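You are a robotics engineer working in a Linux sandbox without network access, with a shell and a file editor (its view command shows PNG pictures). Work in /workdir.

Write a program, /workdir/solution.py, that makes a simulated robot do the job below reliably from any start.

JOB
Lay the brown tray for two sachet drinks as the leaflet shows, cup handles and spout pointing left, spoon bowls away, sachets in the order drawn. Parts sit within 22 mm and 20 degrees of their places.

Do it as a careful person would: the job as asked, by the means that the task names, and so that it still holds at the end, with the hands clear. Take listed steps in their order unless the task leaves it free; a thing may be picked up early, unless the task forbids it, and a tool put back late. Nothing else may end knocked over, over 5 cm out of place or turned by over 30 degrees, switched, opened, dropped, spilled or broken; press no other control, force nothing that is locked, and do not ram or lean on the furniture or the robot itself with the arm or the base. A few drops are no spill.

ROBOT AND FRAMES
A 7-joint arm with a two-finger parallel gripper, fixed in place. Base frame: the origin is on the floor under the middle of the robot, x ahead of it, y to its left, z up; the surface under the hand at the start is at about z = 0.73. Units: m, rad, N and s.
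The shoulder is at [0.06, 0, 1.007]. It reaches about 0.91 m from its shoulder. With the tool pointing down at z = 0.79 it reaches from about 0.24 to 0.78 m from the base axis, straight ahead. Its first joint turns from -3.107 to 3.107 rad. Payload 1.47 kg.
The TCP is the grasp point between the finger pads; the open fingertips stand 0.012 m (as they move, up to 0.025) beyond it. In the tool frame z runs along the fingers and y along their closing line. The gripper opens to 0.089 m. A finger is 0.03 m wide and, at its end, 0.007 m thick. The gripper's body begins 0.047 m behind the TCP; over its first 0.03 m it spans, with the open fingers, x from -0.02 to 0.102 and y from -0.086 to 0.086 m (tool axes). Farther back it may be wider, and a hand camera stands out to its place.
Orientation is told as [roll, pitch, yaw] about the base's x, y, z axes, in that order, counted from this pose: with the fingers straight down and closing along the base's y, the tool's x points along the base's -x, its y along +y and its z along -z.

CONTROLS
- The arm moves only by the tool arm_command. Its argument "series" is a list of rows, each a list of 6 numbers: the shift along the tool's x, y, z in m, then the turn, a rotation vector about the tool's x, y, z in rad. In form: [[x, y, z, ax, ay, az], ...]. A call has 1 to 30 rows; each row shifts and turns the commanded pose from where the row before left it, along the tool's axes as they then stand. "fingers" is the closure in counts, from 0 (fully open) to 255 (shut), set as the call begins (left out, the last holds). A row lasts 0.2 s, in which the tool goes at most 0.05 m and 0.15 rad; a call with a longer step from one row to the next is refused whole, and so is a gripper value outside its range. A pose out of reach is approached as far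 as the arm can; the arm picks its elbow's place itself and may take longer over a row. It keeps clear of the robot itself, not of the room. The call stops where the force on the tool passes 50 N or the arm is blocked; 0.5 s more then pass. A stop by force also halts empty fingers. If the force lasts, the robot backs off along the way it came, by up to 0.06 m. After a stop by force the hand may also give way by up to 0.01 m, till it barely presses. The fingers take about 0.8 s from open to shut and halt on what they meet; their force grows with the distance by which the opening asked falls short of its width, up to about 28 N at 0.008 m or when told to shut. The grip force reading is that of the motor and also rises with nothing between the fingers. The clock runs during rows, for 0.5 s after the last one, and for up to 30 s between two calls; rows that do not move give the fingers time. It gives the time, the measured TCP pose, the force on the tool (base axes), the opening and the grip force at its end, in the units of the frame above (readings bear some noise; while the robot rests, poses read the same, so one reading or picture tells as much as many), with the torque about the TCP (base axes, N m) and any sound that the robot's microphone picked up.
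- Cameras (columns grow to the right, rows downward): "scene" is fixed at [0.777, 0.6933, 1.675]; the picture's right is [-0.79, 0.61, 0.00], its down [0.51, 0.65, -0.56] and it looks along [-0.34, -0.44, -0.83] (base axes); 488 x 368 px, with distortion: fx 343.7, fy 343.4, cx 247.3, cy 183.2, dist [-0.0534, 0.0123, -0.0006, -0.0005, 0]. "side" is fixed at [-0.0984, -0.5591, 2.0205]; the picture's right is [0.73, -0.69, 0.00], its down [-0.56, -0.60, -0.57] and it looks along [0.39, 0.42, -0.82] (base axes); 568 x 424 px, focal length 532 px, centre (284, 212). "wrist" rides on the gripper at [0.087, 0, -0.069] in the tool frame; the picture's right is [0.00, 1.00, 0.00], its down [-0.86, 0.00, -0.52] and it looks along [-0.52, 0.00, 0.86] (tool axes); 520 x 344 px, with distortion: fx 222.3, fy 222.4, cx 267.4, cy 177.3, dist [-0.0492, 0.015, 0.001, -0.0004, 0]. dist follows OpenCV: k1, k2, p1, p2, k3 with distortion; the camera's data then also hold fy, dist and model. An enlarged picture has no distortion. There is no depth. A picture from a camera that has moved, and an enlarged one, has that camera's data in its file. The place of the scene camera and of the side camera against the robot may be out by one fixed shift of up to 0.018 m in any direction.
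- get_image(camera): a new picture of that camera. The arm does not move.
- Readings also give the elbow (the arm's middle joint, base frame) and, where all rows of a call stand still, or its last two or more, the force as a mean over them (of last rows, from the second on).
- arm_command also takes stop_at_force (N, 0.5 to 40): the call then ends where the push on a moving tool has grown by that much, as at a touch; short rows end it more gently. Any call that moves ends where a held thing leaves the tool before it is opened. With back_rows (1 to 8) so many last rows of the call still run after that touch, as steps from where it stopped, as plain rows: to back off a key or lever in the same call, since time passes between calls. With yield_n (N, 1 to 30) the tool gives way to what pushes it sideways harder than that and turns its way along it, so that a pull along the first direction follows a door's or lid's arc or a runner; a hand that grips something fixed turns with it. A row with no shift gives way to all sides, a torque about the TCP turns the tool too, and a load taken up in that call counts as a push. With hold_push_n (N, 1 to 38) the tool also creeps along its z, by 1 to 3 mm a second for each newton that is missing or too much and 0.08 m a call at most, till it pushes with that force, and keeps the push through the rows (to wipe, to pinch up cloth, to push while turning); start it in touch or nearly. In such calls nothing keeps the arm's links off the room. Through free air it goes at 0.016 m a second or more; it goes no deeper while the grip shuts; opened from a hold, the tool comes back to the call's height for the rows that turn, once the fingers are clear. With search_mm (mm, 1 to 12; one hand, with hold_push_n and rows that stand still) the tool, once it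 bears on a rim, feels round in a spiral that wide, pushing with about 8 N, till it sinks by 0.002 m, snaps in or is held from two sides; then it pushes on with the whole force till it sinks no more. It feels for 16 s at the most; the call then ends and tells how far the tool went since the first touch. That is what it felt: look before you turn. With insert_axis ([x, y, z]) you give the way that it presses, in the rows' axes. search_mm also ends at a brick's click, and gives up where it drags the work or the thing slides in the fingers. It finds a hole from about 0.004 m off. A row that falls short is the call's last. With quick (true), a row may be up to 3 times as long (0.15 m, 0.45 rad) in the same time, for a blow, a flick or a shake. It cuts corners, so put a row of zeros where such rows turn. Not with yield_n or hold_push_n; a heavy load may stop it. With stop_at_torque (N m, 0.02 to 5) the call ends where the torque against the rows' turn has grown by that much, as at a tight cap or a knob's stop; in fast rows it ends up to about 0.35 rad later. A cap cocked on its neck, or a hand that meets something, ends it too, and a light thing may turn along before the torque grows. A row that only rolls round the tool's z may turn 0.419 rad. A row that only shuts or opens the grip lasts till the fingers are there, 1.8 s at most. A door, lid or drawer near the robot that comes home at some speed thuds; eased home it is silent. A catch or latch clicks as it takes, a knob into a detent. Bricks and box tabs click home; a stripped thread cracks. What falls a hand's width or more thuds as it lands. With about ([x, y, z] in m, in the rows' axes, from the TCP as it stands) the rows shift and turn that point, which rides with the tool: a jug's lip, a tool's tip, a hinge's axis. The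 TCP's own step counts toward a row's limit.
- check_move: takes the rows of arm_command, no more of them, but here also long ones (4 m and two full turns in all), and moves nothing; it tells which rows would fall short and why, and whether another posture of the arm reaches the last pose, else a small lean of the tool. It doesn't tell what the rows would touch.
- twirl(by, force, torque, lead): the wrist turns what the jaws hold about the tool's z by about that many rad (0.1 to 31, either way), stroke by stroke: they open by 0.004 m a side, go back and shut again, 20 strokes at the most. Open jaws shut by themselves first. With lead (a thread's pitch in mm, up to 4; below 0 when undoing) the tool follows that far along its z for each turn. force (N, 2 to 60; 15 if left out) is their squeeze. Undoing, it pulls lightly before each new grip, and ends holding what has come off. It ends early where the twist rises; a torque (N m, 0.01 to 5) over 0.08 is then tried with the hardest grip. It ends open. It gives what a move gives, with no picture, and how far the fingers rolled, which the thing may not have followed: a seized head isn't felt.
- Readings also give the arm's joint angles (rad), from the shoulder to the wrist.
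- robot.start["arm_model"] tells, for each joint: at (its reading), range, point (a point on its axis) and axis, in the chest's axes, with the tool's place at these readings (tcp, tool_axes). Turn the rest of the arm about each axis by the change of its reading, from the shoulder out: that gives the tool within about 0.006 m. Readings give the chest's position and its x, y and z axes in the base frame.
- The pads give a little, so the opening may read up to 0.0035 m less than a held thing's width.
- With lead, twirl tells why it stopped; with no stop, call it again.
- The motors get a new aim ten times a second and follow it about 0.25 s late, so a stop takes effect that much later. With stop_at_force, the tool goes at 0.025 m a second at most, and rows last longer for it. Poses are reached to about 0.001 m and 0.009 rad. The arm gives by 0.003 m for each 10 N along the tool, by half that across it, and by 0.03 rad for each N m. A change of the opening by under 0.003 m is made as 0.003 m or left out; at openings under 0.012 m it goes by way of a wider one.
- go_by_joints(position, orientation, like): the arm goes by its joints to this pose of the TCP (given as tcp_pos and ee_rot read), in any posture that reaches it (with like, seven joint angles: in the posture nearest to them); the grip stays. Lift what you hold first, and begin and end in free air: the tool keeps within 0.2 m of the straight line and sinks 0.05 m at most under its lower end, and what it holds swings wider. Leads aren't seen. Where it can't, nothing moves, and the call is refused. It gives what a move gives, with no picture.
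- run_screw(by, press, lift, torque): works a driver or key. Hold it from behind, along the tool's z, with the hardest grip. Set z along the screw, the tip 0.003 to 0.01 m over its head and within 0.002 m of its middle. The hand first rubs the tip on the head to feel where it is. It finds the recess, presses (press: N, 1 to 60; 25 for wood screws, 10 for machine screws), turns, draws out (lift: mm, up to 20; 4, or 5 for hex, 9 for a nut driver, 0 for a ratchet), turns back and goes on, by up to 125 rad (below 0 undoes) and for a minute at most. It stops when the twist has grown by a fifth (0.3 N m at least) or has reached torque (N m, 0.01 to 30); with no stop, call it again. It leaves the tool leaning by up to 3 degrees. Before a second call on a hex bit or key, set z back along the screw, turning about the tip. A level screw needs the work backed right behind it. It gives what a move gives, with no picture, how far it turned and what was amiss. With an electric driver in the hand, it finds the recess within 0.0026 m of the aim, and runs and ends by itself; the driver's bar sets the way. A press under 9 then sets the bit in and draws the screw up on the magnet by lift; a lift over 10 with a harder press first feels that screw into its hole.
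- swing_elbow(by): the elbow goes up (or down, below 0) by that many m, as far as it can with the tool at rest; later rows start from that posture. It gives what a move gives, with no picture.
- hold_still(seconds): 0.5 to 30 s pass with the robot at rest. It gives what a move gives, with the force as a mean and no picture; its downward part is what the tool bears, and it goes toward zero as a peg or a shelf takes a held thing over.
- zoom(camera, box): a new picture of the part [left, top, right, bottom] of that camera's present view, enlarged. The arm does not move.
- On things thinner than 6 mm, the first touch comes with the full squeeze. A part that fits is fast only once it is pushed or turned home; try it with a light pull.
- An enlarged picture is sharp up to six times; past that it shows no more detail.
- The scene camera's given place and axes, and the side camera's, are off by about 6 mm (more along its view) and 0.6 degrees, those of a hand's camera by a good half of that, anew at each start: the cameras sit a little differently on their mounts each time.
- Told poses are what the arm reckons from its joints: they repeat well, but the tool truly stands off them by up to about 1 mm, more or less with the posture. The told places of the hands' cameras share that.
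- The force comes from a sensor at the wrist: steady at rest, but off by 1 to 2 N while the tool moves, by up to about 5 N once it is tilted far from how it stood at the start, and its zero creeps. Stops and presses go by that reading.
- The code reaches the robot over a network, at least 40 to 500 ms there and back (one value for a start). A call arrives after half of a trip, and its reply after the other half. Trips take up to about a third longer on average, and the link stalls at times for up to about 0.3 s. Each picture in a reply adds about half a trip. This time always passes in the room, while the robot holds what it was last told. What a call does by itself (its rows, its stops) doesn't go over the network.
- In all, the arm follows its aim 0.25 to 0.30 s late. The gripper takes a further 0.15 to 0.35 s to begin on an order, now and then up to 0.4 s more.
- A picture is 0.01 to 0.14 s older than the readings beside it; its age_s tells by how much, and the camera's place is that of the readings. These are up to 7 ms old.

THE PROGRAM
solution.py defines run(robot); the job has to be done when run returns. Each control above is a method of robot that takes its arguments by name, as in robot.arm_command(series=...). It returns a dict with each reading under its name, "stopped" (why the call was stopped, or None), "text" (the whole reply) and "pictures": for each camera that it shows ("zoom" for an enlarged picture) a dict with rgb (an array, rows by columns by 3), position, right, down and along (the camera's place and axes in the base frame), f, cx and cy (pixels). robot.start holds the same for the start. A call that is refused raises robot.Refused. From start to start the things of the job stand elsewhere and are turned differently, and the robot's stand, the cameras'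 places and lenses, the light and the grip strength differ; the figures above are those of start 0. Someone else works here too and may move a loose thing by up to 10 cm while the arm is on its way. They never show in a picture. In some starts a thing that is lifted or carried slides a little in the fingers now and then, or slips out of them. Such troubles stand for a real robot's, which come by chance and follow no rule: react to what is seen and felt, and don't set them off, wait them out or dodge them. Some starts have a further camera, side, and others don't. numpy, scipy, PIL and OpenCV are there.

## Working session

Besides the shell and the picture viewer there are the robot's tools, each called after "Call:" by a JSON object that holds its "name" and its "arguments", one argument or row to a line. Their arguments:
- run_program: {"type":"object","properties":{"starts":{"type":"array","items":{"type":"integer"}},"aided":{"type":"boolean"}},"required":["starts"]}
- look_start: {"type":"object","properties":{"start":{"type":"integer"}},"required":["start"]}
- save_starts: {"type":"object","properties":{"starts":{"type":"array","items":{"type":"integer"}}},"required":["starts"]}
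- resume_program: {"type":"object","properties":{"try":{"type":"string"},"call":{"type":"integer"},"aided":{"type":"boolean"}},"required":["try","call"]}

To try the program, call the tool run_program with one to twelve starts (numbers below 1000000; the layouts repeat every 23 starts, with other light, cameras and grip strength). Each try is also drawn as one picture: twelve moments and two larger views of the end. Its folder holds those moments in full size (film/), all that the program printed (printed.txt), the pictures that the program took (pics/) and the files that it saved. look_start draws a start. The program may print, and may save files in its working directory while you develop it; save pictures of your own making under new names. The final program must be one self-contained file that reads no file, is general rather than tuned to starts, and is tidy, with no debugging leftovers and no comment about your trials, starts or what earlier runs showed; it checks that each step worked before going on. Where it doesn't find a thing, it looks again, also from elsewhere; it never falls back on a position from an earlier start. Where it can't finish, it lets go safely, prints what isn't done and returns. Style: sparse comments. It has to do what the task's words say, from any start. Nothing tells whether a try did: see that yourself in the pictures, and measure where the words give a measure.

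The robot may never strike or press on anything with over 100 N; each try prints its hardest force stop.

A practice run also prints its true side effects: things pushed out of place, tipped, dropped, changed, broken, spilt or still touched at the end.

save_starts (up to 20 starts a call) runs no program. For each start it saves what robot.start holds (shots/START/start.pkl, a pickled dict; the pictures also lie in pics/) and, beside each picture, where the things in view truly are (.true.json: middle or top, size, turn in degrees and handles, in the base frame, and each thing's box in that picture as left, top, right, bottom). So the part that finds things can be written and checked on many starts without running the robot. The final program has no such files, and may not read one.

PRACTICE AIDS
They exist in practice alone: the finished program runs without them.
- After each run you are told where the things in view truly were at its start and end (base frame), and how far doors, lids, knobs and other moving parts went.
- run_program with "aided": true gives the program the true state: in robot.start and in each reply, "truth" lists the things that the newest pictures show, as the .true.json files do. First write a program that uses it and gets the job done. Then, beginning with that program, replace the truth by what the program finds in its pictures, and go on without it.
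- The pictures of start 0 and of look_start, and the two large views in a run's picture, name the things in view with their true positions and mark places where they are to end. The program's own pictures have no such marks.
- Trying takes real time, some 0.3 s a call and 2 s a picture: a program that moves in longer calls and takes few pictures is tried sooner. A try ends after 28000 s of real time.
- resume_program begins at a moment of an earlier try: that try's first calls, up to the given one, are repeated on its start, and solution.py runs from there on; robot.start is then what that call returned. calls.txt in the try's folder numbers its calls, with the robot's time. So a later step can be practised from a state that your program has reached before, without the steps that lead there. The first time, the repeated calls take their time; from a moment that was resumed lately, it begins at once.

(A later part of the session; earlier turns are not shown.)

```bash
cd /workdir; cat src/c_kinds.py src/g_scene.py
```

```text
# The things of the job. A thing's frame sits in the middle of its foot, a spoon's in the middle of its bowl.

@dataclass(eq=False)
class Kind:
    """`turns` counts the headings that look alike. `seats` tells how high it stands on or in other kinds, `sag` how low
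    it may come to hang in the fingers, `rests` in about which attitudes it may end after a fall, and `lies` how high and
    how it lies on flat ground."""
    name: str
    turns: int
    solids: list
    edges: list
    patches: list
    grips: list = ()
    yaws: tuple = (0,)
    seats: dict = field(default_factory=dict)
    sag: float = 0.0
    gaps: tuple = (0.0035, 0.0018, 0.001)
    rests: tuple = ((0, 0, 0),)
    lies: tuple = ((0, np.eye(3)),)

    def __post_init__(self):
        self.edges, self.patches = np.float32(np.vstack(self.edges)), np.float32(np.vstack(self.patches))
        self.extent = max(norm(np.abs(s.middle) + s.half) for s in self.solids)
        self.middle = self.edges[:, :3].mean(axis=0)
        self.radius = norm(self.edges[:, :3] - self.middle).mean()
        if self.grips:
            self.seats[TRAY] = TRAY_FLOOR - TABLE


@dataclass(eq=False)
class Thing:
    kind: Kind
    p: np.ndarray
    R: np.ndarray
    score: float = 0.0
    fallen: bool = False

    @property
    def yaw(self):
        return azimuth(self.R[:, 0])

    def world(self, points):
        return np.asarray(points) @ self.R.T + self.p

    def local(self, points):
        return (points - self.p) @ self.R

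    def offset(self, other):
        """How far it would have to move, and to turn about the vertical, to stand like another."""
        return norm(other.p - self.p), wrap(other.yaw - self.yaw, 2 * PI / self.kind.turns) * (self.kind.turns != ROUND)

    def near(self, other, distance, angle):
        shift, twist = self.offset(other)
        return shift < distance and abs(twist) < angle

    def covers(self, points):
        """Whether points lie over or under the first solid."""
        solid = self.kind.solids[0]
        flat = (points - self.p) @ rz(self.yaw) * [1, 1, 0]
        return solid.distance(flat + solid.middle[2] * UP) < 0


ROUND = 24
HALF_TURN = around(24)[:12]
SPOON_HANDLE, LEAFLET_LEAN = 0.145, 0.47
POT_ON_SIDE = turn(-0.48 * Y) @ turn(np.outer([1, -1], PI / 2 * X))
KNOB_GRIPS = pinches(range(0, 180, 15), 0.036, 0.015, 0.0135)

CHINA, PAPER = ((0.15, 0.16, -0.06), (0.9, 0.13, 0.08)), ((0.2, 0.28, -0.08), (0.9, 0.13, 0.08))
STEEL, BLACK = ((-0.5, 0.34, -0.13), (1.1, 0.17, 0.1)), ((-1.25, 0.34, -0.11), (0.7, 0.2, 0.12))
BLUE, DEEP_BLUE = ((-0.35, 0.78, -0.48), (0.6, 0.33, 0.3)), ((-1.5, 0.75, -0.35), (0.8, 0.33, 0.35))
WOOD, BROWN = ((-0.2, -0.08, 0.08), (1.0, 0.16, 0.09)), ((-0.8, 0.12, 0.1), (0.7, 0.3, 0.22))
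GLOOM = ((-2.4, 0.1, 0.0), (1.1, 0.6, 0.4))
FLAVOURS = {'orange': ((-0.6, -0.7, 0.5), (1.2, 0.6, 0.3)), 'lemon': ((-0.2, -1.1, 0.08), (1.2, 0.75, 0.2)),
            'berry': ((-1.2, 0.8, 0.42), (1.2, 0.55, 0.35))}
INKS = {'orange': (0, -3, 4), 'lemon': (0, -3, 0), 'berry': (0, 2, 5)}
PALER, GREYER, BLUER, DARKER = (6, 14, -14), (0, 7, -12), (0, 4, -4), (-5, 0, 0)

TRAY = Kind(
    'tray', 2, [block(146, 226, (-9, -6)), block((-146, -137), 225, (0, 20)), block((137, 146), 225, (0, 20)),
                block(145, (-226, -217), (0, 20)), block(145, (217, 226), (0, 20))],
    [oblong(142.5, 222.5, 18, 16, (-1.5, 0, 10))], [patches(1000 * oblong(134, 214, 10, 4, DARKER)[:, :3], BROWN)],
    yaws=np.linspace(-0.35, 0.35, 13), gaps=(0.007, 0.0045))
LEAFLET = Kind(
    'leaflet', 1, [block((0, 195), 211, (0, 4)), block((0, 40), 211, (0, 298), lean=LEAFLET_LEAN),
                   block((70, 195), 211, (0, 130)), block((125, 165), 211, (0, 255))],
    [edges(np.linspace((0, -200, 0), (0, 200, 0), 20), -X, PALER), sides((5, 210, 10), (65, 210, 128), 10, Y, (4, 6, 0))],
    [patches([(25, y, 50) for y in (-206, -194, -4, 194, 206)] + [(2, y, 4) for y in (-150, -50, 50, 150)], PAPER)],
    yaws=np.linspace(-0.42, 0.42, 15), gaps=(0.007, 0.004, 0.002))
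BEAKER = Kind(
    'spoon beaker', ROUND, [drum(42, 0, 100)], [ring(37, 100, (-6, 0, 0)), ring(41.5, 100, (5, 15, 25), signed=False)],
    [patches(circle(17, 85), GLOOM), patches(circle(39.5, 100), WOOD)])
HOLDER = Kind(
    'sachet holder', 2, [block(37, 50, (0, 32))], [oblong(37, 50, 32, 8, (-3, 5, 0), drop=32)],
    [patches([(x, y, 32) for x in (-34, 34) for y in (-45, -16, 16, 45)] + [(0, -45, 32), (0, 45, 32)], BLACK)],
    yaws=HALF_TURN)
SPOON = Kind(
    'spoon', 1, [drum(15, -7, 1), block(27, 7, (-6, 1)), block((-146, -27), 6, (-5, 6))],
    [edges(circle(1, 0, 30) @ [[29.5, 0, -1.6], [0, 19, 0], [0, 0, 0]], circle(1, 0, 30) * [19, 29.5, 0], GREYER),
     sides((-34, 4, 3), (-43, 3.5, 5), 2, Y, (3, 6, 10), signed=False),
     sides((-52, 3.3, 6), (-130, 7.6, 0), 9, Y, (3, 6, 10), signed=False)],
    [patches(circle(12, 0), STEEL)], spoon_grips(), around(60),
    rests=(-0.1 * Y, -0.65 * Y), lies=((0.01, turn(-0.055 * Y)), (0.003, turn(PI * X))))
SAUCER = Kind(
    'saucer', ROUND, [drum(73, 0, 18)], [ring(73.6, 17.5, PALER, 48)], [patches(circle(62, 14, 12), CHINA)],
    saucer_grips(), sag=0.05)
CUP = Kind(
    'cup', 1, [drum(47, 0, 60), block((45, 75), 8, (14, 56))],
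    [ring(47, 60, PALER), ring(42, 60, (-8, -14, 14), 16), sides((53, 7.5, 55), (70, 7.5, 51), 5, Y, (4, 10, -10))],
    [patches(circle(44.5, 60), CHINA), patches([(56, 0, 56), (62, 0, 56), (68, 0, 54)], CHINA)],
    pinches(range(60, 301, 20), 0.032, 0.007, 0.036, radius=0.0425, tilts=(0, 12, 22)), seats={SAUCER: 0.005}, sag=0.03)
POT = Kind(
    'pot', 1, [drum(35, 0, 92), block((-72, -33), 5, (18, 86)), block((33, 66), 6, (40, 89))],
    [ring(32.5, 92, GREYER), ring(30, 92, DARKER, 16), sides((-44, 5, 80), (-67, 5, 78), 6, Y, (-2, 6, -8)),
     sides((46, 4, 68), (61, 4, 84), 2, Y, GREYER)],
    [patches(circle(22, 92), STEEL), patches([(-45, 0, 82), (-55, 0, 82), (-66, 0, 80), (-70, 0, 74)], BLACK)],
    pinches(range(45, 136, 15), OPEN, 0.069, 0.062) + pinches(range(45, 136, 15), OPEN, 0.069, 0.073, cost=0.5),
    lies=((0, np.eye(3)), *((0.035, R) for R in POT_ON_SIDE)))
POT_LID = Kind(
    'pot lid', ROUND, [drum(8, 11, 27), drum(34, 0, 10)], [ring(34, 7.3, GREYER), ring(7.5, 27, DARKER, 10)],
    [patches(circle(24, 9), STEEL), patches(circle(3, 27, 3), BLACK)], KNOB_GRIPS, seats={POT: 0.086})
BOWL = Kind(
    'sugar bowl', ROUND, [drum(29, 0, 55)], [ring(29, 55, (0, 3, -6)), ring(25, 55, (-3, 0, 3))],
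    [patches(circle(27, 55), BLUE), patches(circle(13, 55), DEEP_BLUE)],
    pinches(range(0, 180, 15), 0.076, 0.058, 0.026) + pinches(range(0, 180, 15), 0.07, 0.058, 0.039, cost=0.6))
BOWL_LID = Kind(
    'sugar lid', ROUND, [drum(8, 11, 27), drum(29, 0, 10)], [ring(29.1, 7.3, BLUER, 48)],
    [patches(circle(20, 9), BLUE), patches(circle(11, 10, 5), BLUE)], KNOB_GRIPS, seats={BOWL: 0.049})
LIDS = POT_LID, BOWL_LID
RACK = Kind(
    'rack', 2, [block(37, 46, (0, 32))],
    [oblong(36.7, 46, 32, 4, (4, 15, 25), signed=False)]
    + [oblong(33.7, 7.1, 32, 4, DARKER) + np.r_[0, y, np.zeros(9)] for y in (-0.032, 0, 0.032)],
    [patches([(x, y, 32) for x in (-24, -8, 8, 24) for y in (-16, 16)], WOOD)],
    pinches([0], OPEN, 0.074, 0.014) + pinches([90], 0.057, 0.052, 0.023, cost=2.5), HALF_TURN)
SACHETS = {flavour: Kind(
    f'{flavour} sachet', 2, [block(33, 4.5, (0, 82))],
    [sides((29, 0, 42), (29, 0, 73), 8, X, ink), edges(np.linspace((-26, 0, 75.5), (26, 0, 75.5), 10), UP, ink)],
    [patches([(x, 0, z) for x in (-26, 26) for z in (45, 55, 65)] + [(-12, 0, 71), (12, 0, 71)], FLAVOURS[flavour])],
    sachet_grips(), HALF_TURN, {HOLDER: 0.004, RACK: 0.004}, lies=((0.005, rz(PI / 2) @ turn(PI / 2 * X)),))
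    for flavour, ink in INKS.items()}


def fallen_sachet(flavour):
    """Out of its slot, a sachet shows its whole print and the white label near its top."""
    return replace(
        SACHETS[flavour], edges=[panel(29, 5, 77, 12, INKS[flavour]), panel(24, 44.5, 58.5, 4, np.negative(INKS[flavour]))],
        patches=[patches([(x, 0, z) for x in (-21, 21) for z in (11, 21, 31, 39, 64, 71)], FLAVOURS[flavour])],
        rests=(1.57 * X, 1.1 * X, 0.5 * X))


def fallen_pot(R):
    """On its side, the pot shows its handle, its spout and the upper part of its ends."""
    up, arc = R[2], heading(azimuth(R[2]) + np.linspace(-0.7, 0.7, 8))
    bars = ((-67, 0, 32), (-67, 0, 68), 5, 7), ((-44, 0, 78), (-59, 0, 78), 5, 3), ((-44, 0, 23), (-59, 0, 23), 5, 3)
    spout = ((41, 0, 49), (50, 0, 60), 5, 5), ((53, 0, 66), (57, 0, 83), 4, 7)
    return replace(
        POT, edges=[*(rod(*bar, up, (-4, 6, -8)) for bar in bars), *(rod(*piece, up, GREYER) for piece in spout),
                    edges(35 * arc, -UP, (3, 6, 10), signed=False), edges(32.5 * arc + 92 * UP, UP, (3, 6, 10), signed=False)],
        patches=[patches([33 * way + z * UP for way in arc[[2, 5]] for z in (15, 35, 55, 75)], STEEL),
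                 patches([(-67, 0, 35), (-67, 0, 50), (-67, 0, 65), (-52, 0, 78), (-52, 0, 23)], BLACK)],
        rests=(rotvec(R),))


FALLEN = {POT: [POT, *map(fallen_pot, POT_ON_SIDE)], **{kind: [fallen_sachet(flavour)] for flavour, kind in SACHETS.items()}}


def ground(point, things):
    return TRAY_FLOOR if any(t.kind is TRAY and t.covers(point) for t in things) else TABLE


# Keeping track of the things

GLIMPSED, FOUND, SURE = 0.18, 0.28, 0.45
# The three sachets in the leaflet's picture of the finished tray, from the left, and the colours printed for the flavours
DRAWN_AT = np.array([[0, 144, 114.5], [0, 133.5, 111.5], [0, 123, 109]]) / 1000 @ turn(-LEAFLET_LEAN * Y)
PRINTED = {'orange': (-0.53, -0.13, 0.29), 'lemon': (-0.25, -0.4, 0.03), 'berry': (-0.84, 0.61, 0.21)}


class Scene:
    def __init__(self, robot, arm):
        self.robot, self.arm, self.eyes = robot, arm, Eyes()
        self.lens = View(robot.start['pictures']['wrist'])
        self.eye, self.eye_axes = (self.lens.p - arm.p) @ arm.R, arm.R.T @ self.lens.R
        self.things = []

    def all(self, kind):
        return sorted((t for t in self.things if t.kind is kind), key=lambda t: -t.p[1])

    def riders(self, base):
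        return [t for t in self.things if base.kind in t.kind.seats and base.covers(t.p) and t.p[2] > base.p[2] + 0.002]

    def snap(self, point, radius):
        """An enlarged picture around a point, from where the hand is."""
        v = ((point - self.arm.p) @ self.arm.R - self.eye) @ self.eye_axes
        scale, size = self.lens.f / max(v[2], 0.05), np.array(self.lens.colours.shape[1::-1])
        half = np.clip(1.1 * radius * scale / size[1], 0.085, 0.3) * size
        middle = np.clip(scale * v[:2] + self.lens.centre, half, size - half)
        reply = self.robot.zoom(camera='wrist', box=np.r_[middle - half, middle + half].astype(int).tolist())
        return View(reply['pictures']['zoom'])

    def aim(self, point, distance=0.3, slant=0.0, towards=(0.0,), sides=around(12)):
        """Brings the camera over a point, looking down or with a slant to one of some headings, as near as it can."""
        ray = self.eye_axes @ unit(np.array([0, -0.35, 1]))
        leans = np.array([0, 0.15, 0.3, 0.45, 0.6, 0.75, -0.15, -0.3])
        wanted = np.array([tip(slant, way) @ tool(side, np.arccos(ray[2]), side) for way in towards for side in sides])
        R = (tip(leans, azimuth(point - self.arm.model.shoulder))[:, None] @ wanted).reshape(-1, 3, 3)
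        for stretch in (1, 1.3, 0.8, 1.6):
            p = point - R @ (self.eye + stretch * distance * ray)
            cost, q = self.arm.rate(p[:, None], R, hand(self.arm.width) + [0, 0, 0, 0.02], self.things)
            cost += 6 * np.repeat(np.abs(leans), len(wanted)) + 0.2 * np.abs(q - self.arm.q).max(axis=1)
            if np.isfinite(cost.min()):
                return self.arm.travel(q[cost.argmin()], self.things)
        raise Trouble('no place to look from')

    def look(self, point, radius, *aiming, **options):
        self.aim(point, *aiming, **options)
        return self.snap(point, radius)

    def sweep(self, shift=0.0):
        """Views of the whole table, each with the point in its middle."""
        points = [np.array([0.54 + shift / 3, y + shift, TABLE]) for y in (0.56, 0.28, 0, -0.28, -0.56)]
        return [(self.look(point, 0.3, 0.58, sides=(PI / 2, -PI / 2)), point) for point in points]

    def resting(self, thing, middle, reach):
        """The poses near a point in which a thing may rest: on the table, or on or in another thing."""
        kind, places = thing.kind, grid(np.r_[middle[:2], TABLE], reach, 1.15 * thing.kind.gaps[0])
        free = np.ones(len(places), bool)
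        for other in sorted(self.things, key=lambda t: t.p[2]):
            if other.kind in kind.seats:
                places[other.covers(places), 2] = other.p[2] + kind.seats[other.kind]
            elif other is not thing and kind not in other.kind.seats:
                free &= ~other.covers(places)
        for tray in self.all(TRAY):
            free &= np.abs(places[:, 1] - tray.p[1]) < 0.7
        if kind is not SPOON:
            return poses(places[free], rz(np.array(kind.yaws)))
        lying = poses(places[free] + 0.01 * UP, rz(kind.yaws) @ turn(-0.055 * Y))
        yaws = np.tile(around(90), 3)
        bowls = self.all(BEAKER)[0].p + np.repeat([0.047, 0.052, 0.057], 90)[:, None] * heading(yaws) + 0.125 * UP
        return np.vstack([lying[0], bowls]), np.vstack([lying[1], np.float32(rz(yaws) @ turn(-0.96 * Y))])

    def search(self, views, thing, middle, reach):
        """Fits for a thing near a point, save those that are its twin."""
        p, R = self.resting(thing, middle, reach)
        fits = self.eyes.search(views, thing.kind, p, R, loose=thing.kind is SPOON) if len(p) else []
        for guise in FALLEN.get(thing.kind, [thing.kind]) if thing.fallen else ():
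            fits.append(self.eyes.roam(views, guise, middle, reach, self.twins(thing)))
            fits[-1].score -= 0.08 * (guise is thing.kind)
        return [fit for fit in fits if self.apart(fit, thing)]

    def twins(self, thing):
        return [twin for twin in self.all(thing.kind) if twin is not thing]

    def apart(self, fit, thing):
        return not any(twin.covers(fit.p) for twin in self.twins(thing))

    def candidates(self, sweep, thing):
        fits = [fit for view, point in sweep for fit in self.search([view], thing, point, (0.38, 0.2))]
        if thing.kind in (TRAY, LEAFLET):
            fits = [self.eyes.refine([view for view, _ in sweep], fit) for fit in fits]
        fits.sort(key=lambda fit: -fit.score)
        return [fit for i, fit in enumerate(fits) if all(norm(fit.p - better.p) > 0.05 for better in fits[:i])]

    def fit(self, views, thing, guess):
        """The pose that the views bear out best. A thing is taken to have stayed, and to stand level, unless they object."""
        fits = [self.eyes.refine(views, guess, loose=thing.kind is SPOON)]
        fits[0].score *= self.apart(fits[0], thing)
        if thing.kind is not SPOON or fits[0].score < SURE:
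            fits += self.search(views, thing, guess.p, 0.12)
        for fit in fits:
            fit.score += 0.05 * fit.near(guess, 0.012, 0.3)
        best = max(fits, key=lambda fit: fit.score)
        if thing.kind is SPOON:
            return self.face(views, best)
        if thing.kind.grips:
            loose = self.eyes.refine(views, best, loose=True)
            tilted, raised = loose.R[2, 2] < np.cos(0.08), loose.p[2] > best.p[2] + 0.002
            loose.score -= 0.005 if thing.kind in LIDS and tilted else 0.15
            if loose.score > best.score and (tilted or raised):
                return loose
        return best

    def face(self, views, spoon):
        """Turns a spoon's fit over if need be.

        Hollow side up, a leaning spoon's tip is darker than its neck, and a lying spoon's rim is well off the ground.
        """
        ends = spoon.world([[(x, y, 0) for y in (-0.003, 0, 0.003)] for x in (0.021, -0.021)])
        at_tip, at_neck = self.eyes.sample(views[0], ends)[..., 0].mean(axis=1)
        hollow_up = at_tip < at_neck if spoon.R[2, 0] > 0.5 else spoon.p[2] > ground(spoon.p, self.things) + 0.0055
        if hollow_up == (spoon.R[2, 2] > 0):
            return spoon
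        return self.eyes.refine(views, Thing(SPOON, spoon.p, spoon.R @ turn(PI * X)), loose=True)

    def settle(self, thing, fit):
        """Takes on a new pose; what stands on the thing or in it goes along."""
        change = rz(thing.offset(fit)[1])
        for rider in self.riders(thing):
            rider.p, rider.R = fit.p + change @ (rider.p - thing.p), change @ rider.R
        thing.p, thing.R, thing.score = fit.p, fit.R, fit.score

    def examine(self, thing, guess):
        """The best fit from two sides, near where a thing may be."""
        kind = thing.kind
        radius, distance = (0.26, 0.55) if kind is TRAY else (0.11, 0.3)
        slants = (0.35, 0.7) if kind in SACHETS.values() else (0, 0.3 if kind is TRAY else 0.55)
        for _ in range(3):
            point = guess.world(kind.middle)
            facing = azimuth(point) if len(kind.yaws) == 1 else guess.yaw + PI / 2 * (kind in (RACK, HOLDER))
            views = [self.look(point, radius, distance, slant, facing + np.array([PI, -PI]) / 2) for slant in slants]
            fit = self.fit(views, thing, guess)
            if fit.score < GLIMPSED or fit.near(guess, 0.05, 0.6):
                break
            guess = fit
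        if self.riders(thing) and fit.near(thing, 0.012, 0.3):
            fit.score += FOUND - GLIMPSED
        return fit

    def inspect(self, thing):
        """Brings a thing's pose up to date. Where it is gone it may have fallen, and the whole table is searched for it."""
        best = self.examine(thing, thing)
        if best.score < (SURE if thing.fallen or thing.kind in LIDS else FOUND):
            thing.score, thing.fallen = 0.0, bool(thing.kind.grips)
            afar = (guess for shift in (0.1, -0.1) for guess in self.candidates(self.sweep(shift), thing)[:3])
            for guess in itertools.chain([thing], afar):
                best = max(best, self.examine(thing, guess), key=lambda fit: fit.score)
                if best.score > SURE:
                    break
        if best.score < FOUND:
            raise Trouble(f'the {thing.kind.name} is nowhere to be seen')
        if not (thing.kind is TRAY and best.near(thing, 0.005, 0.02)):
            self.settle(thing, best)

    def still_there(self, part):
        """A last look with the fingers round the part. Spoons, sachets and toppled things show too little from there."""
        if part.kind is SPOON or part.kind in SACHETS.values() or part.R[2, 2] < 0.5:
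            return True
        view = self.snap(part.world(part.kind.middle), 0.08)
        best = self.eyes.search([view], part.kind, *poses(grid(part.p, 0.036, 0.003), [part.R]))[0]
        return best.score > 0.2 and norm(best.p - part.p) < 0.005

    def survey(self, shift):
        """Finds every thing from afar, sets the camera's place right, then looks at each thing from near by."""
        sweep = self.sweep(shift)
        self.things, self.eyes = [], Eyes()
        bare = np.vstack([grid([0.55, y, TABLE], (0.25, 0.12), 0.01) for y in (-0.38, 0.38)])
        self.eyes.table = np.nanmedian(np.hstack([self.eyes.sample(view, bare[None]) for view, _ in sweep])[0], axis=0)
        for kind in (TRAY, LEAFLET, CUP, CUP, SAUCER, SAUCER, POT_LID, BOWL_LID, POT, RACK, BEAKER, BOWL, HOLDER):
            fits = self.candidates(sweep, Thing(kind, np.zeros(3), np.eye(3)))
            if not fits or kind in (TRAY, LEAFLET) and fits[0].score < GLIMPSED:
                raise Trouble(f'the {kind.name} is nowhere to be seen')
            self.things.append(fits[0])
        (lid,), (beaker,), (holder,) = map(self.all, (BOWL_LID, BEAKER, HOLDER))
        self.calibrate(lid)
        for thing in self.things[:2]:
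            self.settle(thing, self.eyes.refine([view for view, _ in sweep], thing))
        for thing in self.things[2:]:
            self.inspect(thing)
        for kind, base in [(SPOON, beaker), (SPOON, beaker), *((kind, holder) for kind in SACHETS.values())]:
            self.things.append(Thing(kind, base.p + (0.1 if kind is SPOON else 0.004) * UP, base.R))
            self.inspect(self.things[-1])

    def calibrate(self, lid):
        for _ in range(3):
            self.inspect(lid)
            lid.p[2], lid.R = TABLE, np.eye(3)
            point, views = lid.world(lid.kind.middle), []
            outward = azimuth(point)
            for side, aside, distance, slant in ((0, 0, 0.45, 0), (0, 0, 0.28, 0.6), (0, 0, 0.28, -0.6), (0, 0.09, 0.25, 0),
                                                 (0, -0.09, 0.25, 0), (2.1, 0.09, 0.25, 0), (2.1, -0.09, 0.25, 0),
                                                 (-2.1, 0.09, 0.25, 0), (-2.1, -0.09, 0.25, 0)):
                with suppress(Trouble):
                    self.aim(point + aside * heading(outward + side + PI / 2), distance, slant, [outward + PI / 2], [outward + side])
                    views.append(self.snap(point, 0.05))
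            if self.eyes.calibrate(views, lid):
                return
        raise Trouble('the camera could not be calibrated')

    def read_leaflet(self):
        """The flavours in the order drawn, from the left."""
        leaflet = self.all(LEAFLET)[0]
        shifts = grid(np.zeros(3), 0.012, 0.001)[:, ::-1] @ turn(-LEAFLET_LEAN * Y)
        spots, orders = leaflet.world(DRAWN_AT + shifts[:, None]), list(itertools.permutations(PRINTED))
        for slant, aside in ((0.5, 0), (0.7, 0.4), (0.7, -0.4), (0.3, 0)):
            view = self.look(leaflet.world(DRAWN_AT[1]), 0.05, slant=slant, towards=[leaflet.yaw + aside])
            colours = self.eyes.sample(view, spots)
            misfits = [np.nanmin(norm((colours - [PRINTED[f] for f in order]) * [0.2, 1, 2]).sum(axis=1)) for order in orders]
            best, second = np.argsort(misfits)[:2]
            if misfits[best] < 0.75 * misfits[second]:
                return orders[best]
        raise Trouble('the leaflet could not be read')
```

```bash
cd /workdir; cat src/h_job.py src/f_plan.py
```

```text
# The job

@dataclass(eq=False)
class Step:
    """A part belongs at `spot` (mm ahead, to the left and up) from its base, turned by `yaw` against the tray."""
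    stage: int
    name: str
    part: Thing
    base: Thing
    spot: tuple
    yaw: float = 0.0
    tries: int = 0
    troubles: int = 0
    failures: list = field(default_factory=list)


class Job:
    def __init__(self, robot):
        self.robot, self.arm = robot, Arm(robot)
        self.scene = Scene(robot, self.arm)
        self.steps, self.spots = [], []

    def list_steps(self):
        """The leaflet's second and third steps. A spoon that is easy to lay goes to the tight place by the rim."""
        scene = self.scene
        (tray,), (rack,), (pot,), (bowl,) = map(scene.all, (TRAY, RACK, POT, BOWL))
        saucers, cups = scene.all(SAUCER), scene.all(CUP)
        spoons = sorted(scene.all(SPOON), key=lambda spoon: -spoon.R[2, 2])
        sachets = [scene.all(SACHETS[flavour])[0] for flavour in scene.read_leaflet()]
        return [Step(2, 'right spoon', spoons[0], tray, (14, -176, 15)),
                Step(2, 'left spoon', spoons[1], tray, (14, 34, 15)),
                Step(2, 'left saucer', saucers[0], tray, (-58, 137, 5)),
                Step(2, 'right saucer', saucers[1], tray, (-58, -73, 5)),
                Step(2, 'sugar bowl', bowl, tray, (95, -172, 5)),
                Step(2, 'pot', pot, tray, (88, -45, 5), PI / 2),
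                Step(2, 'rack', rack, tray, (86, 143, 5)),
                Step(3, 'left cup', cups[0], saucers[0], (0, 0, 5), PI / 2),
                Step(3, 'right cup', cups[1], saucers[1], (0, 0, 5), PI / 2),
                Step(3, 'sugar lid', scene.all(BOWL_LID)[0], bowl, (0, 0, 49)),
                Step(3, 'pot lid', scene.all(POT_LID)[0], pot, (0, 0, 86)),
                *(Step(3, sachet.kind.name, sachet, rack, (0, 32 - 32 * i, 4)) for i, sachet in enumerate(sachets))]

    def goal(self, step):
        facing = self.scene.all(TRAY)[0].yaw
        if step.base.kind is RACK:
            facing += wrap(step.base.yaw - facing, PI)
        return Thing(step.part.kind, step.base.p + rz(facing) @ step.spot / 1000, rz(facing + step.yaw))

    def stopovers(self, part):
        """Where a part can be put for a better grip: back in the beaker or holder, or on the roomiest bare spot."""
        kind, others = part.kind, [t for t in self.scene.things if t is not part and t.kind is not TRAY]
        (beaker,), (holder,) = map(self.scene.all, (BEAKER, HOLDER))
        if kind in SACHETS.values():
            for slot in holder.world([(0, y, 0.004) for y in (-0.032, 0.032, 0)]):
                if all(norm(t.p - slot) > 0.015 for t in [*others, part] if t is not holder):
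                    yield Thing(kind, slot, holder.R)
        if kind is SPOON and part.R[2, 2] < 0:
            for roll, yaw in itertools.product((0, PI), (PI, PI / 2, -PI / 2)):
                R = rz(yaw) @ turn(-1.3 * Y) @ turn(roll * X)
                yield Thing(kind, beaker.p + R[:, 0] * [0.12, 0.12, 0.195], R, fallen=True)
        spot = max(self.spots, key=lambda p: min(0.15, *(norm((t.p - p)[:2]) for t in others)) - 0.05 * norm(part.p - p))
        for yaw, (height, attitude) in itertools.product((PI / 2, -PI / 2, 0, PI), kind.lies):
            R = rz(azimuth(spot) + PI + yaw) @ attitude
            yield Thing(kind, spot + height * UP - R @ kind.middle * [1, 1, 0], R, fallen=True)

    def route(self, step, failed):
        """A plan to the part's place, or else to a stopover from where it can go on; and where that plan ends."""
        part, goal, things = step.part, self.goal(step), self.scene.things
        if plan := make_plan(self.arm, part, goal, things, failed):
            return plan, goal
        onward = [goal]
        for stop in self.stopovers(part) if part.fallen or step.troubles > 2 else ():
            there = [stop if t is part else t for t in things]
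            if part.kind is SPOON or any(make_plan(self.arm, stop, target, there, []) for target in onward):
                if plan := make_plan(self.arm, part, stop, things, failed):
                    return plan, stop
                onward += [stop] * (not stop.fallen)
        raise Trouble('no way to move it')

    def sits(self, step):
        part, goal = step.part, self.goal(step)
        slack, rise, tilt, least = (0.005, 0.003, 0.07, SURE) if part.kind in LIDS else (0.014, 0.008, 0.25, 0)
        slack += 0.005 * bool(self.scene.riders(part))
        level = part.p[2] - goal.p[2] < rise and part.R[2, 2] > np.cos(tilt)
        return part.score > least and level and part.near(goal, slack, 0.24)

    def take(self, part, plan, check):
        arm, grip = self.arm, plan.grip
        arm.grip(grip.opening)
        arm.travel(plan.posture, self.scene.things)
        arm.feel(plan.approach[2:], [plan.R] * 3, step=0.004)
        if norm(arm.p - plan.approach[-1]) > 0.004:
            trouble = 'the fingers met something'
        elif check and not self.scene.still_there(part):
            trouble = 'it has been moved'
        elif not grip.holds(arm.grip(0)) or arm.width > grip.width + 0.006:
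            trouble = 'the grip missed'
            arm.grip(grip.opening)
        else:
            return
        arm.back_up(step=0.01)
        raise Trouble(trouble)

    def bring(self, part, plan, goal):
        """Carries the held part over and sets it down by touch; where its way is barred, it is put back."""
        arm, taken = self.arm, len(self.arm.trail)
        (points, axes), (lower, lower_axes) = plan.carry, plan.lower
        legs = np.array_split(np.arange(1, len(points)), 4 if part.kind is SAUCER else 1)
        if (arm.move([plan.pull, points[0]], [plan.R, axes[0]], step=0.015)
                and all(plan.grip.holds(arm.width) and arm.move(points[leg], axes[leg]) for leg in legs)
                and arm.feel([lower[0] + (0.012 + part.kind.sag) * UP], lower_axes[:1])):
            arm.feel(lower, lower_axes, force=18 if part.kind in (SAUCER, CUP) else 7, step=0.003)
        arrived = norm(arm.p - lower[-1]) < 0.015
        if arm.width < EMPTY or not (arrived or plan.grip.holds(arm.width)):
            self.lost(part, plan)
        if not arrived:
            arm.back_up(min(taken + 2, len(arm.trail)), step=0.02)
            arm.back_up(taken, step=0.004, stop_at_force=7)
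            arm.grip(plan.grip.opening)
            arm.back_up(step=0.01)
            raise Trouble('its way was barred')
        arm.grip(plan.grip.release)
        arm.move([plan.leave + arm.p - lower[-1]], step=0.008)
        arm.rise()
        part.p, part.R, part.score, part.fallen = goal.p, goal.R, 0.0, goal.fallen

    def lost(self, part, plan):
        """Notes where a part has slipped; if it still hangs by an edge, it is let down there."""
        arm, grip = self.arm, plan.grip
        carried = arm.R @ grip.R.T
        part.p, part.score, part.fallen = np.r_[(arm.p - carried @ grip.p)[:2], TABLE], 0.0, True
        hanging = arm.grip(0) > EMPTY
        if hanging:
            arm.feel([np.r_[arm.p[:2], plan.approach[-1, 2] + 0.01]], force=7)
        arm.grip(grip.opening)
        if hanging:
            arm.feel([arm.p + carried @ grip.back])
        arm.rise()
        raise Trouble('it slipped in the fingers')

    def set_aside(self, part):
        self.scene.inspect(part)
        for stop in self.stopovers(part):
            if plan := make_plan(self.arm, part, stop, self.scene.things, []):
                self.take(part, plan, check=False)
                self.bring(part, plan, stop)
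                return self.scene.inspect(part)
        raise Trouble(f'the {part.kind.name} is in its way')

    def lay(self, step):
        scene, part = self.scene, step.part
        scene.inspect(step.base)
        if self.waits(step):
            return
        if part.kind is SPOON:
            for neighbour in scene.all(BEAKER) + scene.all(SPOON):
                if neighbour is not part and norm((neighbour.p - part.p)[:2]) < 0.07:
                    scene.inspect(neighbour)
        scene.inspect(part)
        if self.sits(step):
            return
        for rider in [other.part for other in self.steps if other.base is part]:
            if part.covers(rider.p) or self.goal(step).covers(rider.p):
                return self.set_aside(rider)
        failed = [grip for p, grip in step.failures if norm(p - part.p) < 0.004]
        plan, goal = self.route(step, failed)
        step.failures.append((part.p, plan.grip))
        self.take(part, plan, check=not failed)
        self.bring(part, plan, goal)
        scene.inspect(part)

    def undone(self):
        return [step for step in self.steps if not self.sits(step)]

    def waits(self, step):
        return any(other.part is step.base for other in self.undone())

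    def next_step(self):
        """Stage by stage; within a stage, a part that will not go now gets further turns after the others."""
        ready = [step for step in self.undone() if step.tries < 12 and not self.waits(step)]
        return min(ready, key=lambda step: (step.stage, step.troubles // 3), default=None)

    def prepare(self):
        for shift in (0, 0.1, -0.1):
            try:
                self.scene.survey(shift)
                self.steps = self.list_steps()
                self.spots = [t.p + 0.005 * UP * (t.kind is TRAY) for t in self.scene.things if t.kind in (TRAY, SAUCER, CUP)]
                return
            except Trouble as trouble:
                print(f'Survey: {trouble}')
        raise Trouble('nothing is laid')

    def finish(self):
        """Works through the steps, then looks at everything once more and mends what is amiss."""
        while self.next_step():
            while step := self.next_step():
                step.tries += 1
                try:
                    self.lay(step)
                except Trouble as trouble:
                    step.troubles += 1
                    print(f'{step.name}: {trouble}')
            for thing in self.scene.all(TRAY) + [step.part for step in self.steps if self.sits(step)]:
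                with suppress(Trouble):
                    self.scene.inspect(thing)
        if self.undone():
            raise Trouble('not laid: ' + ', '.join(step.name for step in self.undone()))


def run(robot):
    job = Job(robot)
    try:
        job.prepare()
        job.finish()
        print('The tray is laid.')
    except Trouble as trouble:
        print(f'Not finished: {trouble}')


# Choosing how to take a part and how to set it down

@dataclass
class Plan:
    grip: Grip
    posture: np.ndarray
    R: np.ndarray
    approach: np.ndarray
    pull: np.ndarray
    carry: tuple
    lower: tuple
    leave: np.ndarray


def ways_down(kind, grip, goal):
    """Ways to set a part down: the TCP's points and axes, the way out of the open fingers, and a cost."""
    if kind is SPOON and not goal.fallen:
        return spoon_ways_down(grip, goal)
    shifts, tilts = np.zeros((1, 3)), np.eye(3)[None]
    if kind in SACHETS.values() and not goal.fallen:
        # One corner dips into the slot, finds its end, and the sachet then straightens up against it.
        tilts = turn(np.outer([0.28, 0.28, 0.28, 0, 0], Y))
        shifts = np.array([[26, 0, 34], [26, 0, 22], [32.5, 0, 22], [35.5, 0, 21], [34.3, 0, 0]]) / 1000 - tilts @ (0.0325 * X)
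    return [(goal.p + (shifts + tilts @ grip.p) @ F.T, F @ tilts @ grip.R, F @ grip.back, 0.0)
            for F in goal.R @ rz(around(kind.turns))]


def spoon_ways_down(grip, goal):
    """The handle's end meets the tray first; the bowl then comes down on an arc, pivoting between the pads."""
    R = grip.R @ turn(-grip.skew * X)
    p, slope, ways = R @ (grip.p @ grip.R), np.arccos(-R[2, 2]), []
    end = goal.world([-SPOON_HANDLE, 0, 0]) * [1, 1, 0] + (TRAY_FLOOR + 0.005) * UP
    for tilt in np.radians([48, 40, 32, 24, 16]):
        if 0 <= slope - tilt < 1.12:
            F = goal.R @ turn((tilt - slope) * Y)
            rises = np.linspace(max(slope - tilt, 0.06), 0.06, 8)
            arc = end + SPOON_HANDLE * np.column_stack([np.cos(rises), 0 * rises, np.sin(rises)]) @ goal.R.T
            ways.append((arc + F @ p, np.tile(F @ R, (8, 1, 1)), np.zeros(3), slope - tilt))
    return ways


def ways_up(part, p, R):
    """Poses over which the carrying can begin; the part may lean toward the robot as it rises, to stay in reach."""
    pivot = p - 0.09 * part.R[:, 0] if part.kind is SPOON else part.p
    return [(pivot + F @ (p - pivot), F @ R) for F in tip([0, 0.15, 0.3], azimuth(p))]


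def make_plan(arm, part, goal, things, failed):
    """The cheapest way to take the part to its goal, if any; grips like those that have `failed` cost more."""
    kind = part.kind
    grips = toppled_pot_grips() if kind is POT and part.R[2, 2] < 0.5 else kind.grips
    if kind is SPOON or kind in SACHETS.values():
        grips = [grip.above(ground(part.p, things), part) for grip in grips]
    others = [t for t in things if t is not part]
    R = part.R @ np.array([g.R for g in grips])
    spots, backs = part.world([g.p for g in grips]), np.array([g.back for g in grips]) @ part.R.T
    hands = np.array([hand(g.opening) for g in grips])
    outside = spots + backs
    hover = outside + np.maximum(0.03, HOVER - outside[:, 2:]) * UP
    approaches = np.stack([hover, (hover + outside) / 2, outside + 0.015 * UP, outside, spots], axis=1)
    costs, postures = arm.rate(approaches, R, hands, things, part)
    costs += [g.cost for g in grips] + 0.1 * np.abs(postures - arm.q).max(axis=1)
    for grip in failed:
        costs += [2 / (1 + 3 * np.linalg.norm(g.R - grip.R)) for g in grips]

    usable = [i for i in np.argsort(costs) if np.isfinite(costs[i])]
    for first in range(0, len(usable), 10):
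        options = [(i, *way) for i in usable[first:first + 10] for way in ways_down(kind, grips[i], goal)]
        if not options:
            continue
        index, lowers, axes, outs, extra = map(np.array, zip(*options))
        leaves = (lowers[:, -1] + outs)[:, None] + np.outer([0.002, 0.03, 0.07], UP)
        paths = np.concatenate([leaves[:, ::-1], lowers[:, :1], lowers[:, -1:]], axis=1)
        total, down = arm.rate(paths, axes[:, -1], np.array([hand(grips[i].release) for i in index]), others)
        total += costs[index] + extra + 0.1 * np.abs(down - postures[index]).max(axis=1)
        for j in [j for j in np.argsort(total) if np.isfinite(total[j])][:6]:
            i = index[j]
            if clearance(posed(hand(grips[i].width), lowers[j], axes[j]), others).min() < 0:
                continue
            load = np.vstack([s.balls() for s in kind.solids])
            load = np.vstack([load, load - [0, 0, kind.sag, 0]])
            load[:, :3] = (load[:, :3] - grips[i].p) @ grips[i].R
            load = np.vstack([hand(grips[i].width), load])
            out = part.R @ grips[i].pull
            pull = spots[i] + (out if unit(out + 1e-9)[2] > 0.7 else norm(out) * UP)
            for start in ways_up(part, pull, R[i]):
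                carry = arm.carry_way(*start, lowers[j, 0], axes[j, 0], load, others)
                if carry:
                    return Plan(grips[i], postures[i], R[i], approaches[i], pull, carry, (lowers[j], axes[j]), leaves[j, 0])
    return None
```

```bash
cd /workdir; cat src/e_eyes.py src/d_arm.py; cat dry.py
```

```text
# Seeing

class View:
    def __init__(self, picture):
        logs = np.log(cv2.GaussianBlur(picture['rgb'].astype(np.float32), (0, 0), 0.8) + 6)
        self.colours = logs @ np.float32([[0, 0, 1], [1, -1, -1], [0, 1, 0]])
        self.p, self.R = np.array(picture['position']), np.column_stack([picture[k] for k in ('right', 'down', 'along')])
        self.f, self.centre = picture['f'], np.array([picture['cx'], picture['cy']])


def grid(middle, reach, step):
    """Places on a level around a point."""
    x, y = np.meshgrid(*[np.arange(-r, r + step / 2, step) for r in np.broadcast_to(reach, 2)])
    return middle + np.column_stack([x.ravel(), y.ravel(), 0 * x.ravel()])


def poses(places, axes):
    """Every place with each of the axes."""
    return np.repeat(places, len(axes), axis=0), np.tile(np.float32(axes), (len(places), 1, 1))


class Eyes:
    """Fits the looks of things to pictures."""

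    def __init__(self):
        self.mount = np.zeros(6)
        self.table = np.zeros(3, np.float32)
        self.dice = np.random.default_rng(0)

    def project(self, view, points):
        p, R = view.p + view.R @ self.mount[:3], view.R @ turn(self.mount[3:])
        v = (points - p.astype(points.dtype)) @ R.astype(points.dtype)
        return v[..., :2] * (view.f / np.maximum(v[..., 2:], 0.01)) + view.centre.astype(points.dtype)

    def sample(self, view, points):
        """The colours at rows of points; not a number outside the picture."""
        pixels = self.project(view, np.float32(points))
        return cv2.remap(view.colours, np.float32(pixels), None, cv2.INTER_LINEAR, borderValue=(np.nan,) * 3) - self.table

    def score(self, views, kind, p, R, gap, every=1):
        """For many poses, from 0 to 1: how well the colours, and the steps `gap` to either side of the edges, fit."""
        if len(p) > 20000:
            return np.hstack([self.score(views, kind, *part, gap, every) for part in zip(*(np.array_split(a, 2) for a in (p, R)))])
        tests, spots = kind.edges[::every], kind.patches[::every]
        p, axes = np.float32(p)[:, None], np.float32(R).transpose(0, 2, 1)
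        points, normals, inner = tests[:, :3] @ axes + p, tests[:, 3:6] @ axes, spots[:, :3] @ axes + p
        fits = []
        for view in views:
            at = points
            if tests[:, 10].any():
                facing = ((np.float32(view.p) - points) * normals).sum(axis=-1) > 0
                at = points - (facing * tests[:, 10])[..., None] * axes[:, 2:]
            step = (self.sample(view, at - gap * normals) - self.sample(view, at + gap * normals)) * tests[:, 6:9]
            step = np.where(tests[:, 9] > 0, step.sum(axis=-1), norm(step))
            off = (self.sample(view, inner) - spots[:, 3:6]) / spots[:, 6:]
            fits.append(np.hstack([step / (1 + np.abs(step)), 1 / (1 + (off ** 2).sum(axis=-1) ** 2)]))
        fit = np.nansum(fits, axis=0) / np.maximum(1, np.isfinite(fits).sum(axis=0))
        return fit[:, :len(tests)].mean(axis=1) * (0.2 + 0.8 * fit[:, len(tests):].mean(axis=1))

    def refine(self, views, thing, loose=False):
        """Climbs to the best fit nearby; the thing slides on its level unless it is `loose`."""
        kind, p, R = thing.kind, thing.p, thing.R
        free = [1, 1, loose, loose, loose, kind.turns != ROUND or loose and R[2, 2] < 0.9]
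        moves = np.array(list(itertools.product(*[(0, -1, 1) if f else (0,) for f in free])), float)
        gaps = np.array(kind.gaps)
        for gap, step in [*zip(gaps, gaps / 2), (gaps[-1], gaps[-1] / 5)]:
            spins = turn(moves[:, 3:] * step / kind.radius)
            for _ in range(12):
                places = p + R @ kind.middle + step * moves[:, :3] - spins @ R @ kind.middle
                scores = self.score(views, kind, places, spins @ R, float(gap))
                best = scores.argmax()
                p, R = places[best], spins[best] @ R
                if best == 0:
                    break
        return Thing(kind, p, Rotation.from_matrix(R).as_matrix(), scores[best])

    def search(self, views, kind, p, R, count=3, **options):
        """The best fits that grow from a great many poses, the best first."""
        if len(p) > 600:
            keep = np.argsort(-self.score(views, kind, p, R, kind.gaps[0], every=3))[:np.clip(len(p) // 25, 600, 6000)]
            p, R = p[keep], R[keep]
        scores, found = self.score(views, kind, p, R, kind.gaps[0]), []
        while len(found) < count and np.isfinite(scores.max()):
            best = scores.argmax()
            axes = rz(around(48 if kind in (CUP, POT) else 1)) @ R[best]
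            spun = self.score(views, kind, *poses(p[[best]], axes), 0.002)
            found.append(self.refine(views, Thing(kind, p[best], axes[spun.argmax()]), **options))
            scores[(norm(p - p[best]) < 0.012) & (R[:, :, 2] @ R[best, :, 2] > 0.9)] = -np.inf
        return sorted(found, key=lambda thing: -thing.score)

    def roam(self, views, kind, point, reach, twins, n=100000):
        """The best fit in any attitude near a point: of random poses, the better ones are scattered ever more finely."""
        dice, rests = self.dice, turn(np.array(kind.rests, float))
        R = rz(dice.uniform(0, 2 * PI, n)) @ turn(dice.normal(0, 0.15, (n, 3))) @ dice.choice(rests, n)
        middles = np.r_[point[:2], TABLE + 0.06] + dice.uniform(-1, 1, (n, 3)) * [*np.broadcast_to(reach, 2), 0.06]
        for gap in np.geomspace(0.008, 0.002, 12):
            p = middles - R @ kind.middle
            scores = self.score(views, kind, p, R, float(gap), every=3 if gap > 0.005 else 1)
            scores -= sum(twin.covers(p) for twin in twins) + (p[:, 2] < TABLE - 0.01)
            best = np.repeat(np.argsort(-scores)[:1000], 12)
            middles = middles[best] + dice.normal(0, 0.5 * gap, (len(best), 3))
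            R = turn(dice.normal(0, 0.5 * gap / kind.radius, (len(best), 3))) @ R[best]
        return self.refine(views, Thing(kind, middles[0] - R[0] @ kind.middle, R[0]), loose=True)

    def calibrate(self, views, lid):
        """Finds how the camera truly sits on the hand: so that all views agree on where a lid is."""
        middle = lid.kind.middle
        for _ in range(2):
            fits = [self.search([v], lid.kind, *poses(grid(lid.p, 0.02, 0.002), [lid.R]), count=1)[0] for v in views]
            seen = [(v, self.project(v, fit.world(middle))) for v, fit in zip(views, fits) if fit.score > 0.35]

            def misses(x):
                self.mount, lid.p[:2] = x[:6], x[6:]
                errors = [(self.project(v, lid.world(middle)) - pixel) / v.f / 0.001 for v, pixel in seen]
                return np.r_[np.ravel(errors), x[:3] / 0.006, x[3:6] / 0.008]

            misses(least_squares(misses, np.r_[self.mount, lid.p[:2]], loss='soft_l1', x_scale=0.001).x)
        return len(seen) >= 5


# Motion

class Arm:
    def __init__(self, robot):
        self.robot, self.model = robot, Kinematics(robot.start)
        self.read(robot.start)
        self.trail = [(self.p, self.R)]

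    def read(self, reply):
        self.p, self.q = np.array(reply['tcp_pos']), np.array(reply['joint angles'])
        self.R = Rotation.from_euler('xyz', reply['ee_rot']).as_matrix() @ TOOL_DOWN
        self.width = reply['width']
        return not reply.get('stopped')

    def move(self, points, axes=None, step=0.035, **options):
        """Goes straight from point to point; tells whether the tool got there."""
        way = list(zip(points, [self.R] * len(points) if axes is None else axes))
        rows, marks, p, R = [], [], self.p, self.R
        for leg, (p_next, R_next) in enumerate(way):
            spin = rotvec(R.T @ R_next)
            n = int(max(norm(p_next - p) / step, norm(spin) / 0.13)) + 1
            rows += [np.r_[(p_next - p) @ R @ turn(spin * i / n), spin] / n for i in range(n)]
            marks += [(p + (p_next - p) * (i + 0.5) / n, leg) for i in range(n)]
            p, R = p_next, R_next
        calls = np.array_split(np.array(rows), (len(rows) + 29) // 30)
        arrived = all(self.read(self.robot.arm_command(series=series.tolist(), **options)) for series in calls)
        self.trail += way if arrived else way[:min(marks, key=lambda mark: norm(mark[0] - self.p))[1]]
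        return arrived

    def back_up(self, keep=1, **options):
        """Goes back the way it came, to the last of the first `keep` poses since it travelled."""
        self.move(*zip(*self.trail[keep - 1:][::-1]), **options)
        del self.trail[keep:]

    def rise(self):
        self.move([self.p + max(0.05, HOVER - self.p[2]) * UP], step=0.015)

    def feel(self, points, axes=None, force=5, step=0.005):
        """Goes slowly and stops at a touch."""
        return self.move(points, axes, step, stop_at_force=force)

    def grip(self, width):
        counts = int(np.interp(width, [0, 0.0192, 0.044, OPEN], [255, 200, 128, 0]))
        self.read(self.robot.arm_command(series=[[0] * 6] * 2, fingers=counts))
        return self.width

    def swing(self, q, splits=2):
        """Goes by the joints; a swing that is refused is tried in halves."""
        (p,), (R,), _, _ = self.model.forward(q[None])
        angles = Rotation.from_matrix(R @ TOOL_DOWN).as_euler('xyz')
        try:
            return self.read(self.robot.go_by_joints(position=p.tolist(), orientation=angles.tolist(), like=q.tolist()))
        except self.robot.Refused:
            return splits > 0 and all(self.swing(stop, splits - 1) for stop in ((self.q + q) / 2, q))

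    def room(self, q, balls, things, held=None):
        """The clearance of the hand and the forearm in many postures."""
        p, R, joints, _ = self.model.forward(q)
        forearm = np.linspace(joints[:, 3], joints[:, 5], 6, axis=1)
        forearm = np.concatenate([forearm, np.full((len(q), 6, 1), 0.07)], axis=2)
        return clearance(np.concatenate([posed(balls, p, R), forearm], axis=1), things, held)

    def rate(self, paths, R, balls, things, held=None):
        """For many short paths: a cost that grows as reach and room get tight, and the first postures.

        A part is approached by touch, so there a path that may graze something is a last resort.
        """
        n, k = paths.shape[:2]
        ends = self.model.inverse(paths[:, [0, -1]].reshape(-1, 3), np.repeat(R, 2, axis=0))
        q, reached = ends[0].reshape(n, 2, 7), ends[1].reshape(n, 2).all(axis=1)
        good = np.nonzero(reached & (np.abs(q[:, 0] - q[:, 1]).max(axis=1) < 1.2) & (q[..., 1].min(axis=1) > -0.6))[0]
        balls = np.broadcast_to(balls, (n, *balls.shape[-2:]))[good]
        gap = self.room(q[good, 1], balls, things, held)
        for i in range(k - 1):
            gap = np.minimum(gap, clearance(posed(balls, paths[good, i], R[good]), things, held))
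        cost, tightness = np.full(n, np.inf), 3 * np.maximum(0, 1 - gap / 0.008) ** 2 + 9 * (gap < 0)
        cost[good] = np.where(gap > (-0.004 if held else 0), tightness, np.inf) - 10 * gap
        return cost + 0.1 * np.abs(q[:, 0, 6]) + 0.2 * np.abs(q[:, 0, 4]), q[:, 0]

    def travel(self, q, things):
        """Swings the empty hand to a posture, drawing the arm in on the way where that keeps it clear."""
        balls = hand(self.width)
        wanted = min(0.025, self.room(np.array([self.q, q]), balls, things).min() - 0.003)
        for tuck, stops in itertools.product((0, 0.15, 0.3, 0.5, 0.8), ([(self.q + q) / 2], [self.q, q])):
            stops = [np.r_[s[0], max(s[1] - tuck, min(s[1], -0.4)), s[2:]] for s in stops] if tuck else []
            way = np.linspace([self.q, *stops], [*stops, q], 25).reshape(-1, 7)
            if self.room(way, balls, things).min() > wanted:
                break
        else:
            raise Trouble('no free way for the hand')
        if not all(self.swing(stop) for stop in [*stops, q]):
            raise Trouble('the arm was stopped on its way')
        self.trail = [(self.p, self.R)]

    def carry_way(self, start, R_start, end, R_end, balls, things):
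        """A low and free way for a held part that turns it about the vertical; None if there is none."""
        change = Rotation.from_matrix(R_end @ R_start.T).as_quat()
        twist = wrap(2 * np.arctan2(change[2], change[3]))
        rest = rotvec(R_start.T @ rz(-twist) @ R_end)
        share = np.linspace(0, 1, 21)
        flat = np.array([start, end]) * [1, 1, 0]
        middle = flat.mean(axis=0)
        vias = [[middle]] + [[[x, y, 0] for y in ys] for ys in (middle[1:2], flat[:1, 1], flat[:, 1]) for x in (0.52, 0.45, 0.38)]
        spins = (twist, twist - np.copysign(2 * PI, twist))
        for rise in np.arange(0.04, 0.21, 0.02):
            for via, spin in itertools.product(vias, spins):
                corners = np.vstack([flat[0], via, flat[1]]) + (max(start[2], end[2]) + rise) * UP
                run = np.r_[0, np.cumsum(norm(np.diff(corners, axis=0)) + 1e-4)]
                points = np.column_stack([np.interp(share * run[-1], run, c) for c in corners.T])
                axes = rz(share * spin) @ R_start @ turn(np.outer(share, rest))
                if clearance(posed(balls, points, axes), things).min() < 0.014:
                    continue
                q, reached = self.model.inverse(points, axes)
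                if reached.all() and np.abs(np.diff(q, axis=0)).max() < 0.6 and self.room(q, balls, things).min() > 0.01:
                    return points, axes
        return None
exec(open('rv.py').read()); exec(open('src/h_job.py').read())
import re
class Fake:
    def __init__(s,st): s.start=st
def lay_states():
    out={}
    for d in sorted(glob.glob('runs/01[89]*')+glob.glob('runs/02[123]*')):
        s=int(re.search(r'start(\d+)',d)[1])
        if s%23 in out or not os.path.exists(d+'/shots.pkl'): continue
        D=pickle.load(open(d+'/shots.pkl','rb'))
        if D['plans']: out[s%23]=(s,D['start'],D['plans'][0])
    return out
if not os.path.exists('data/lay.pkl'): pickle.dump(lay_states(),open('data/lay.pkl','wb'))
LAY=pickle.load(open('data/lay.pkl','rb'))
def job_of(k):
    s,st,pl=LAY[k]; job=Job.__new__(Job); job.arm=Arm(Fake(st)); sc=job.scene=Scene.__new__(Scene); sc.arm=job.arm
    sc.things=[Thing(KINDS[n],p.copy(),R.copy(),1.0) for n,p,R in pl['things']]; sc.read_leaflet=lambda:('orange','lemon','berry')
    job.steps=job.list_steps(); return job
if __name__=='__main__':
  for k in (map(int,sys.argv[1:]) if sys.argv[1:] else sorted(LAY)):
    job=job_of(k); out=[]; t0=time.time()
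    for step in job.steps[:14 if os.environ.get("ALL") else 7]:
        goal=job.goal(step); part=step.part
        try:
            p=make_plan(job.arm,part,goal,job.scene.things,[])
            if not p: raise Trouble
            job.arm.q=p.posture
            gap2=clearance(posed(hand(p.grip.release),*p.lower),[t for t in job.scene.things if t is not part]).min()
            out.append(f"{step.name[:1]}{part.kind.name[:3]}:c{p.grip.cost:.1f},g{gap2*1e3:.0f},h{(p.carry[0][0,2]-TABLE)*100:.0f}")
        except Trouble as e: out.append(f'**{step.name}**')
        part.p,part.R=goal.p,goal.R
    print(k,'%.0fs'%(time.time()-t0),' '.join(out),flush=True)
```

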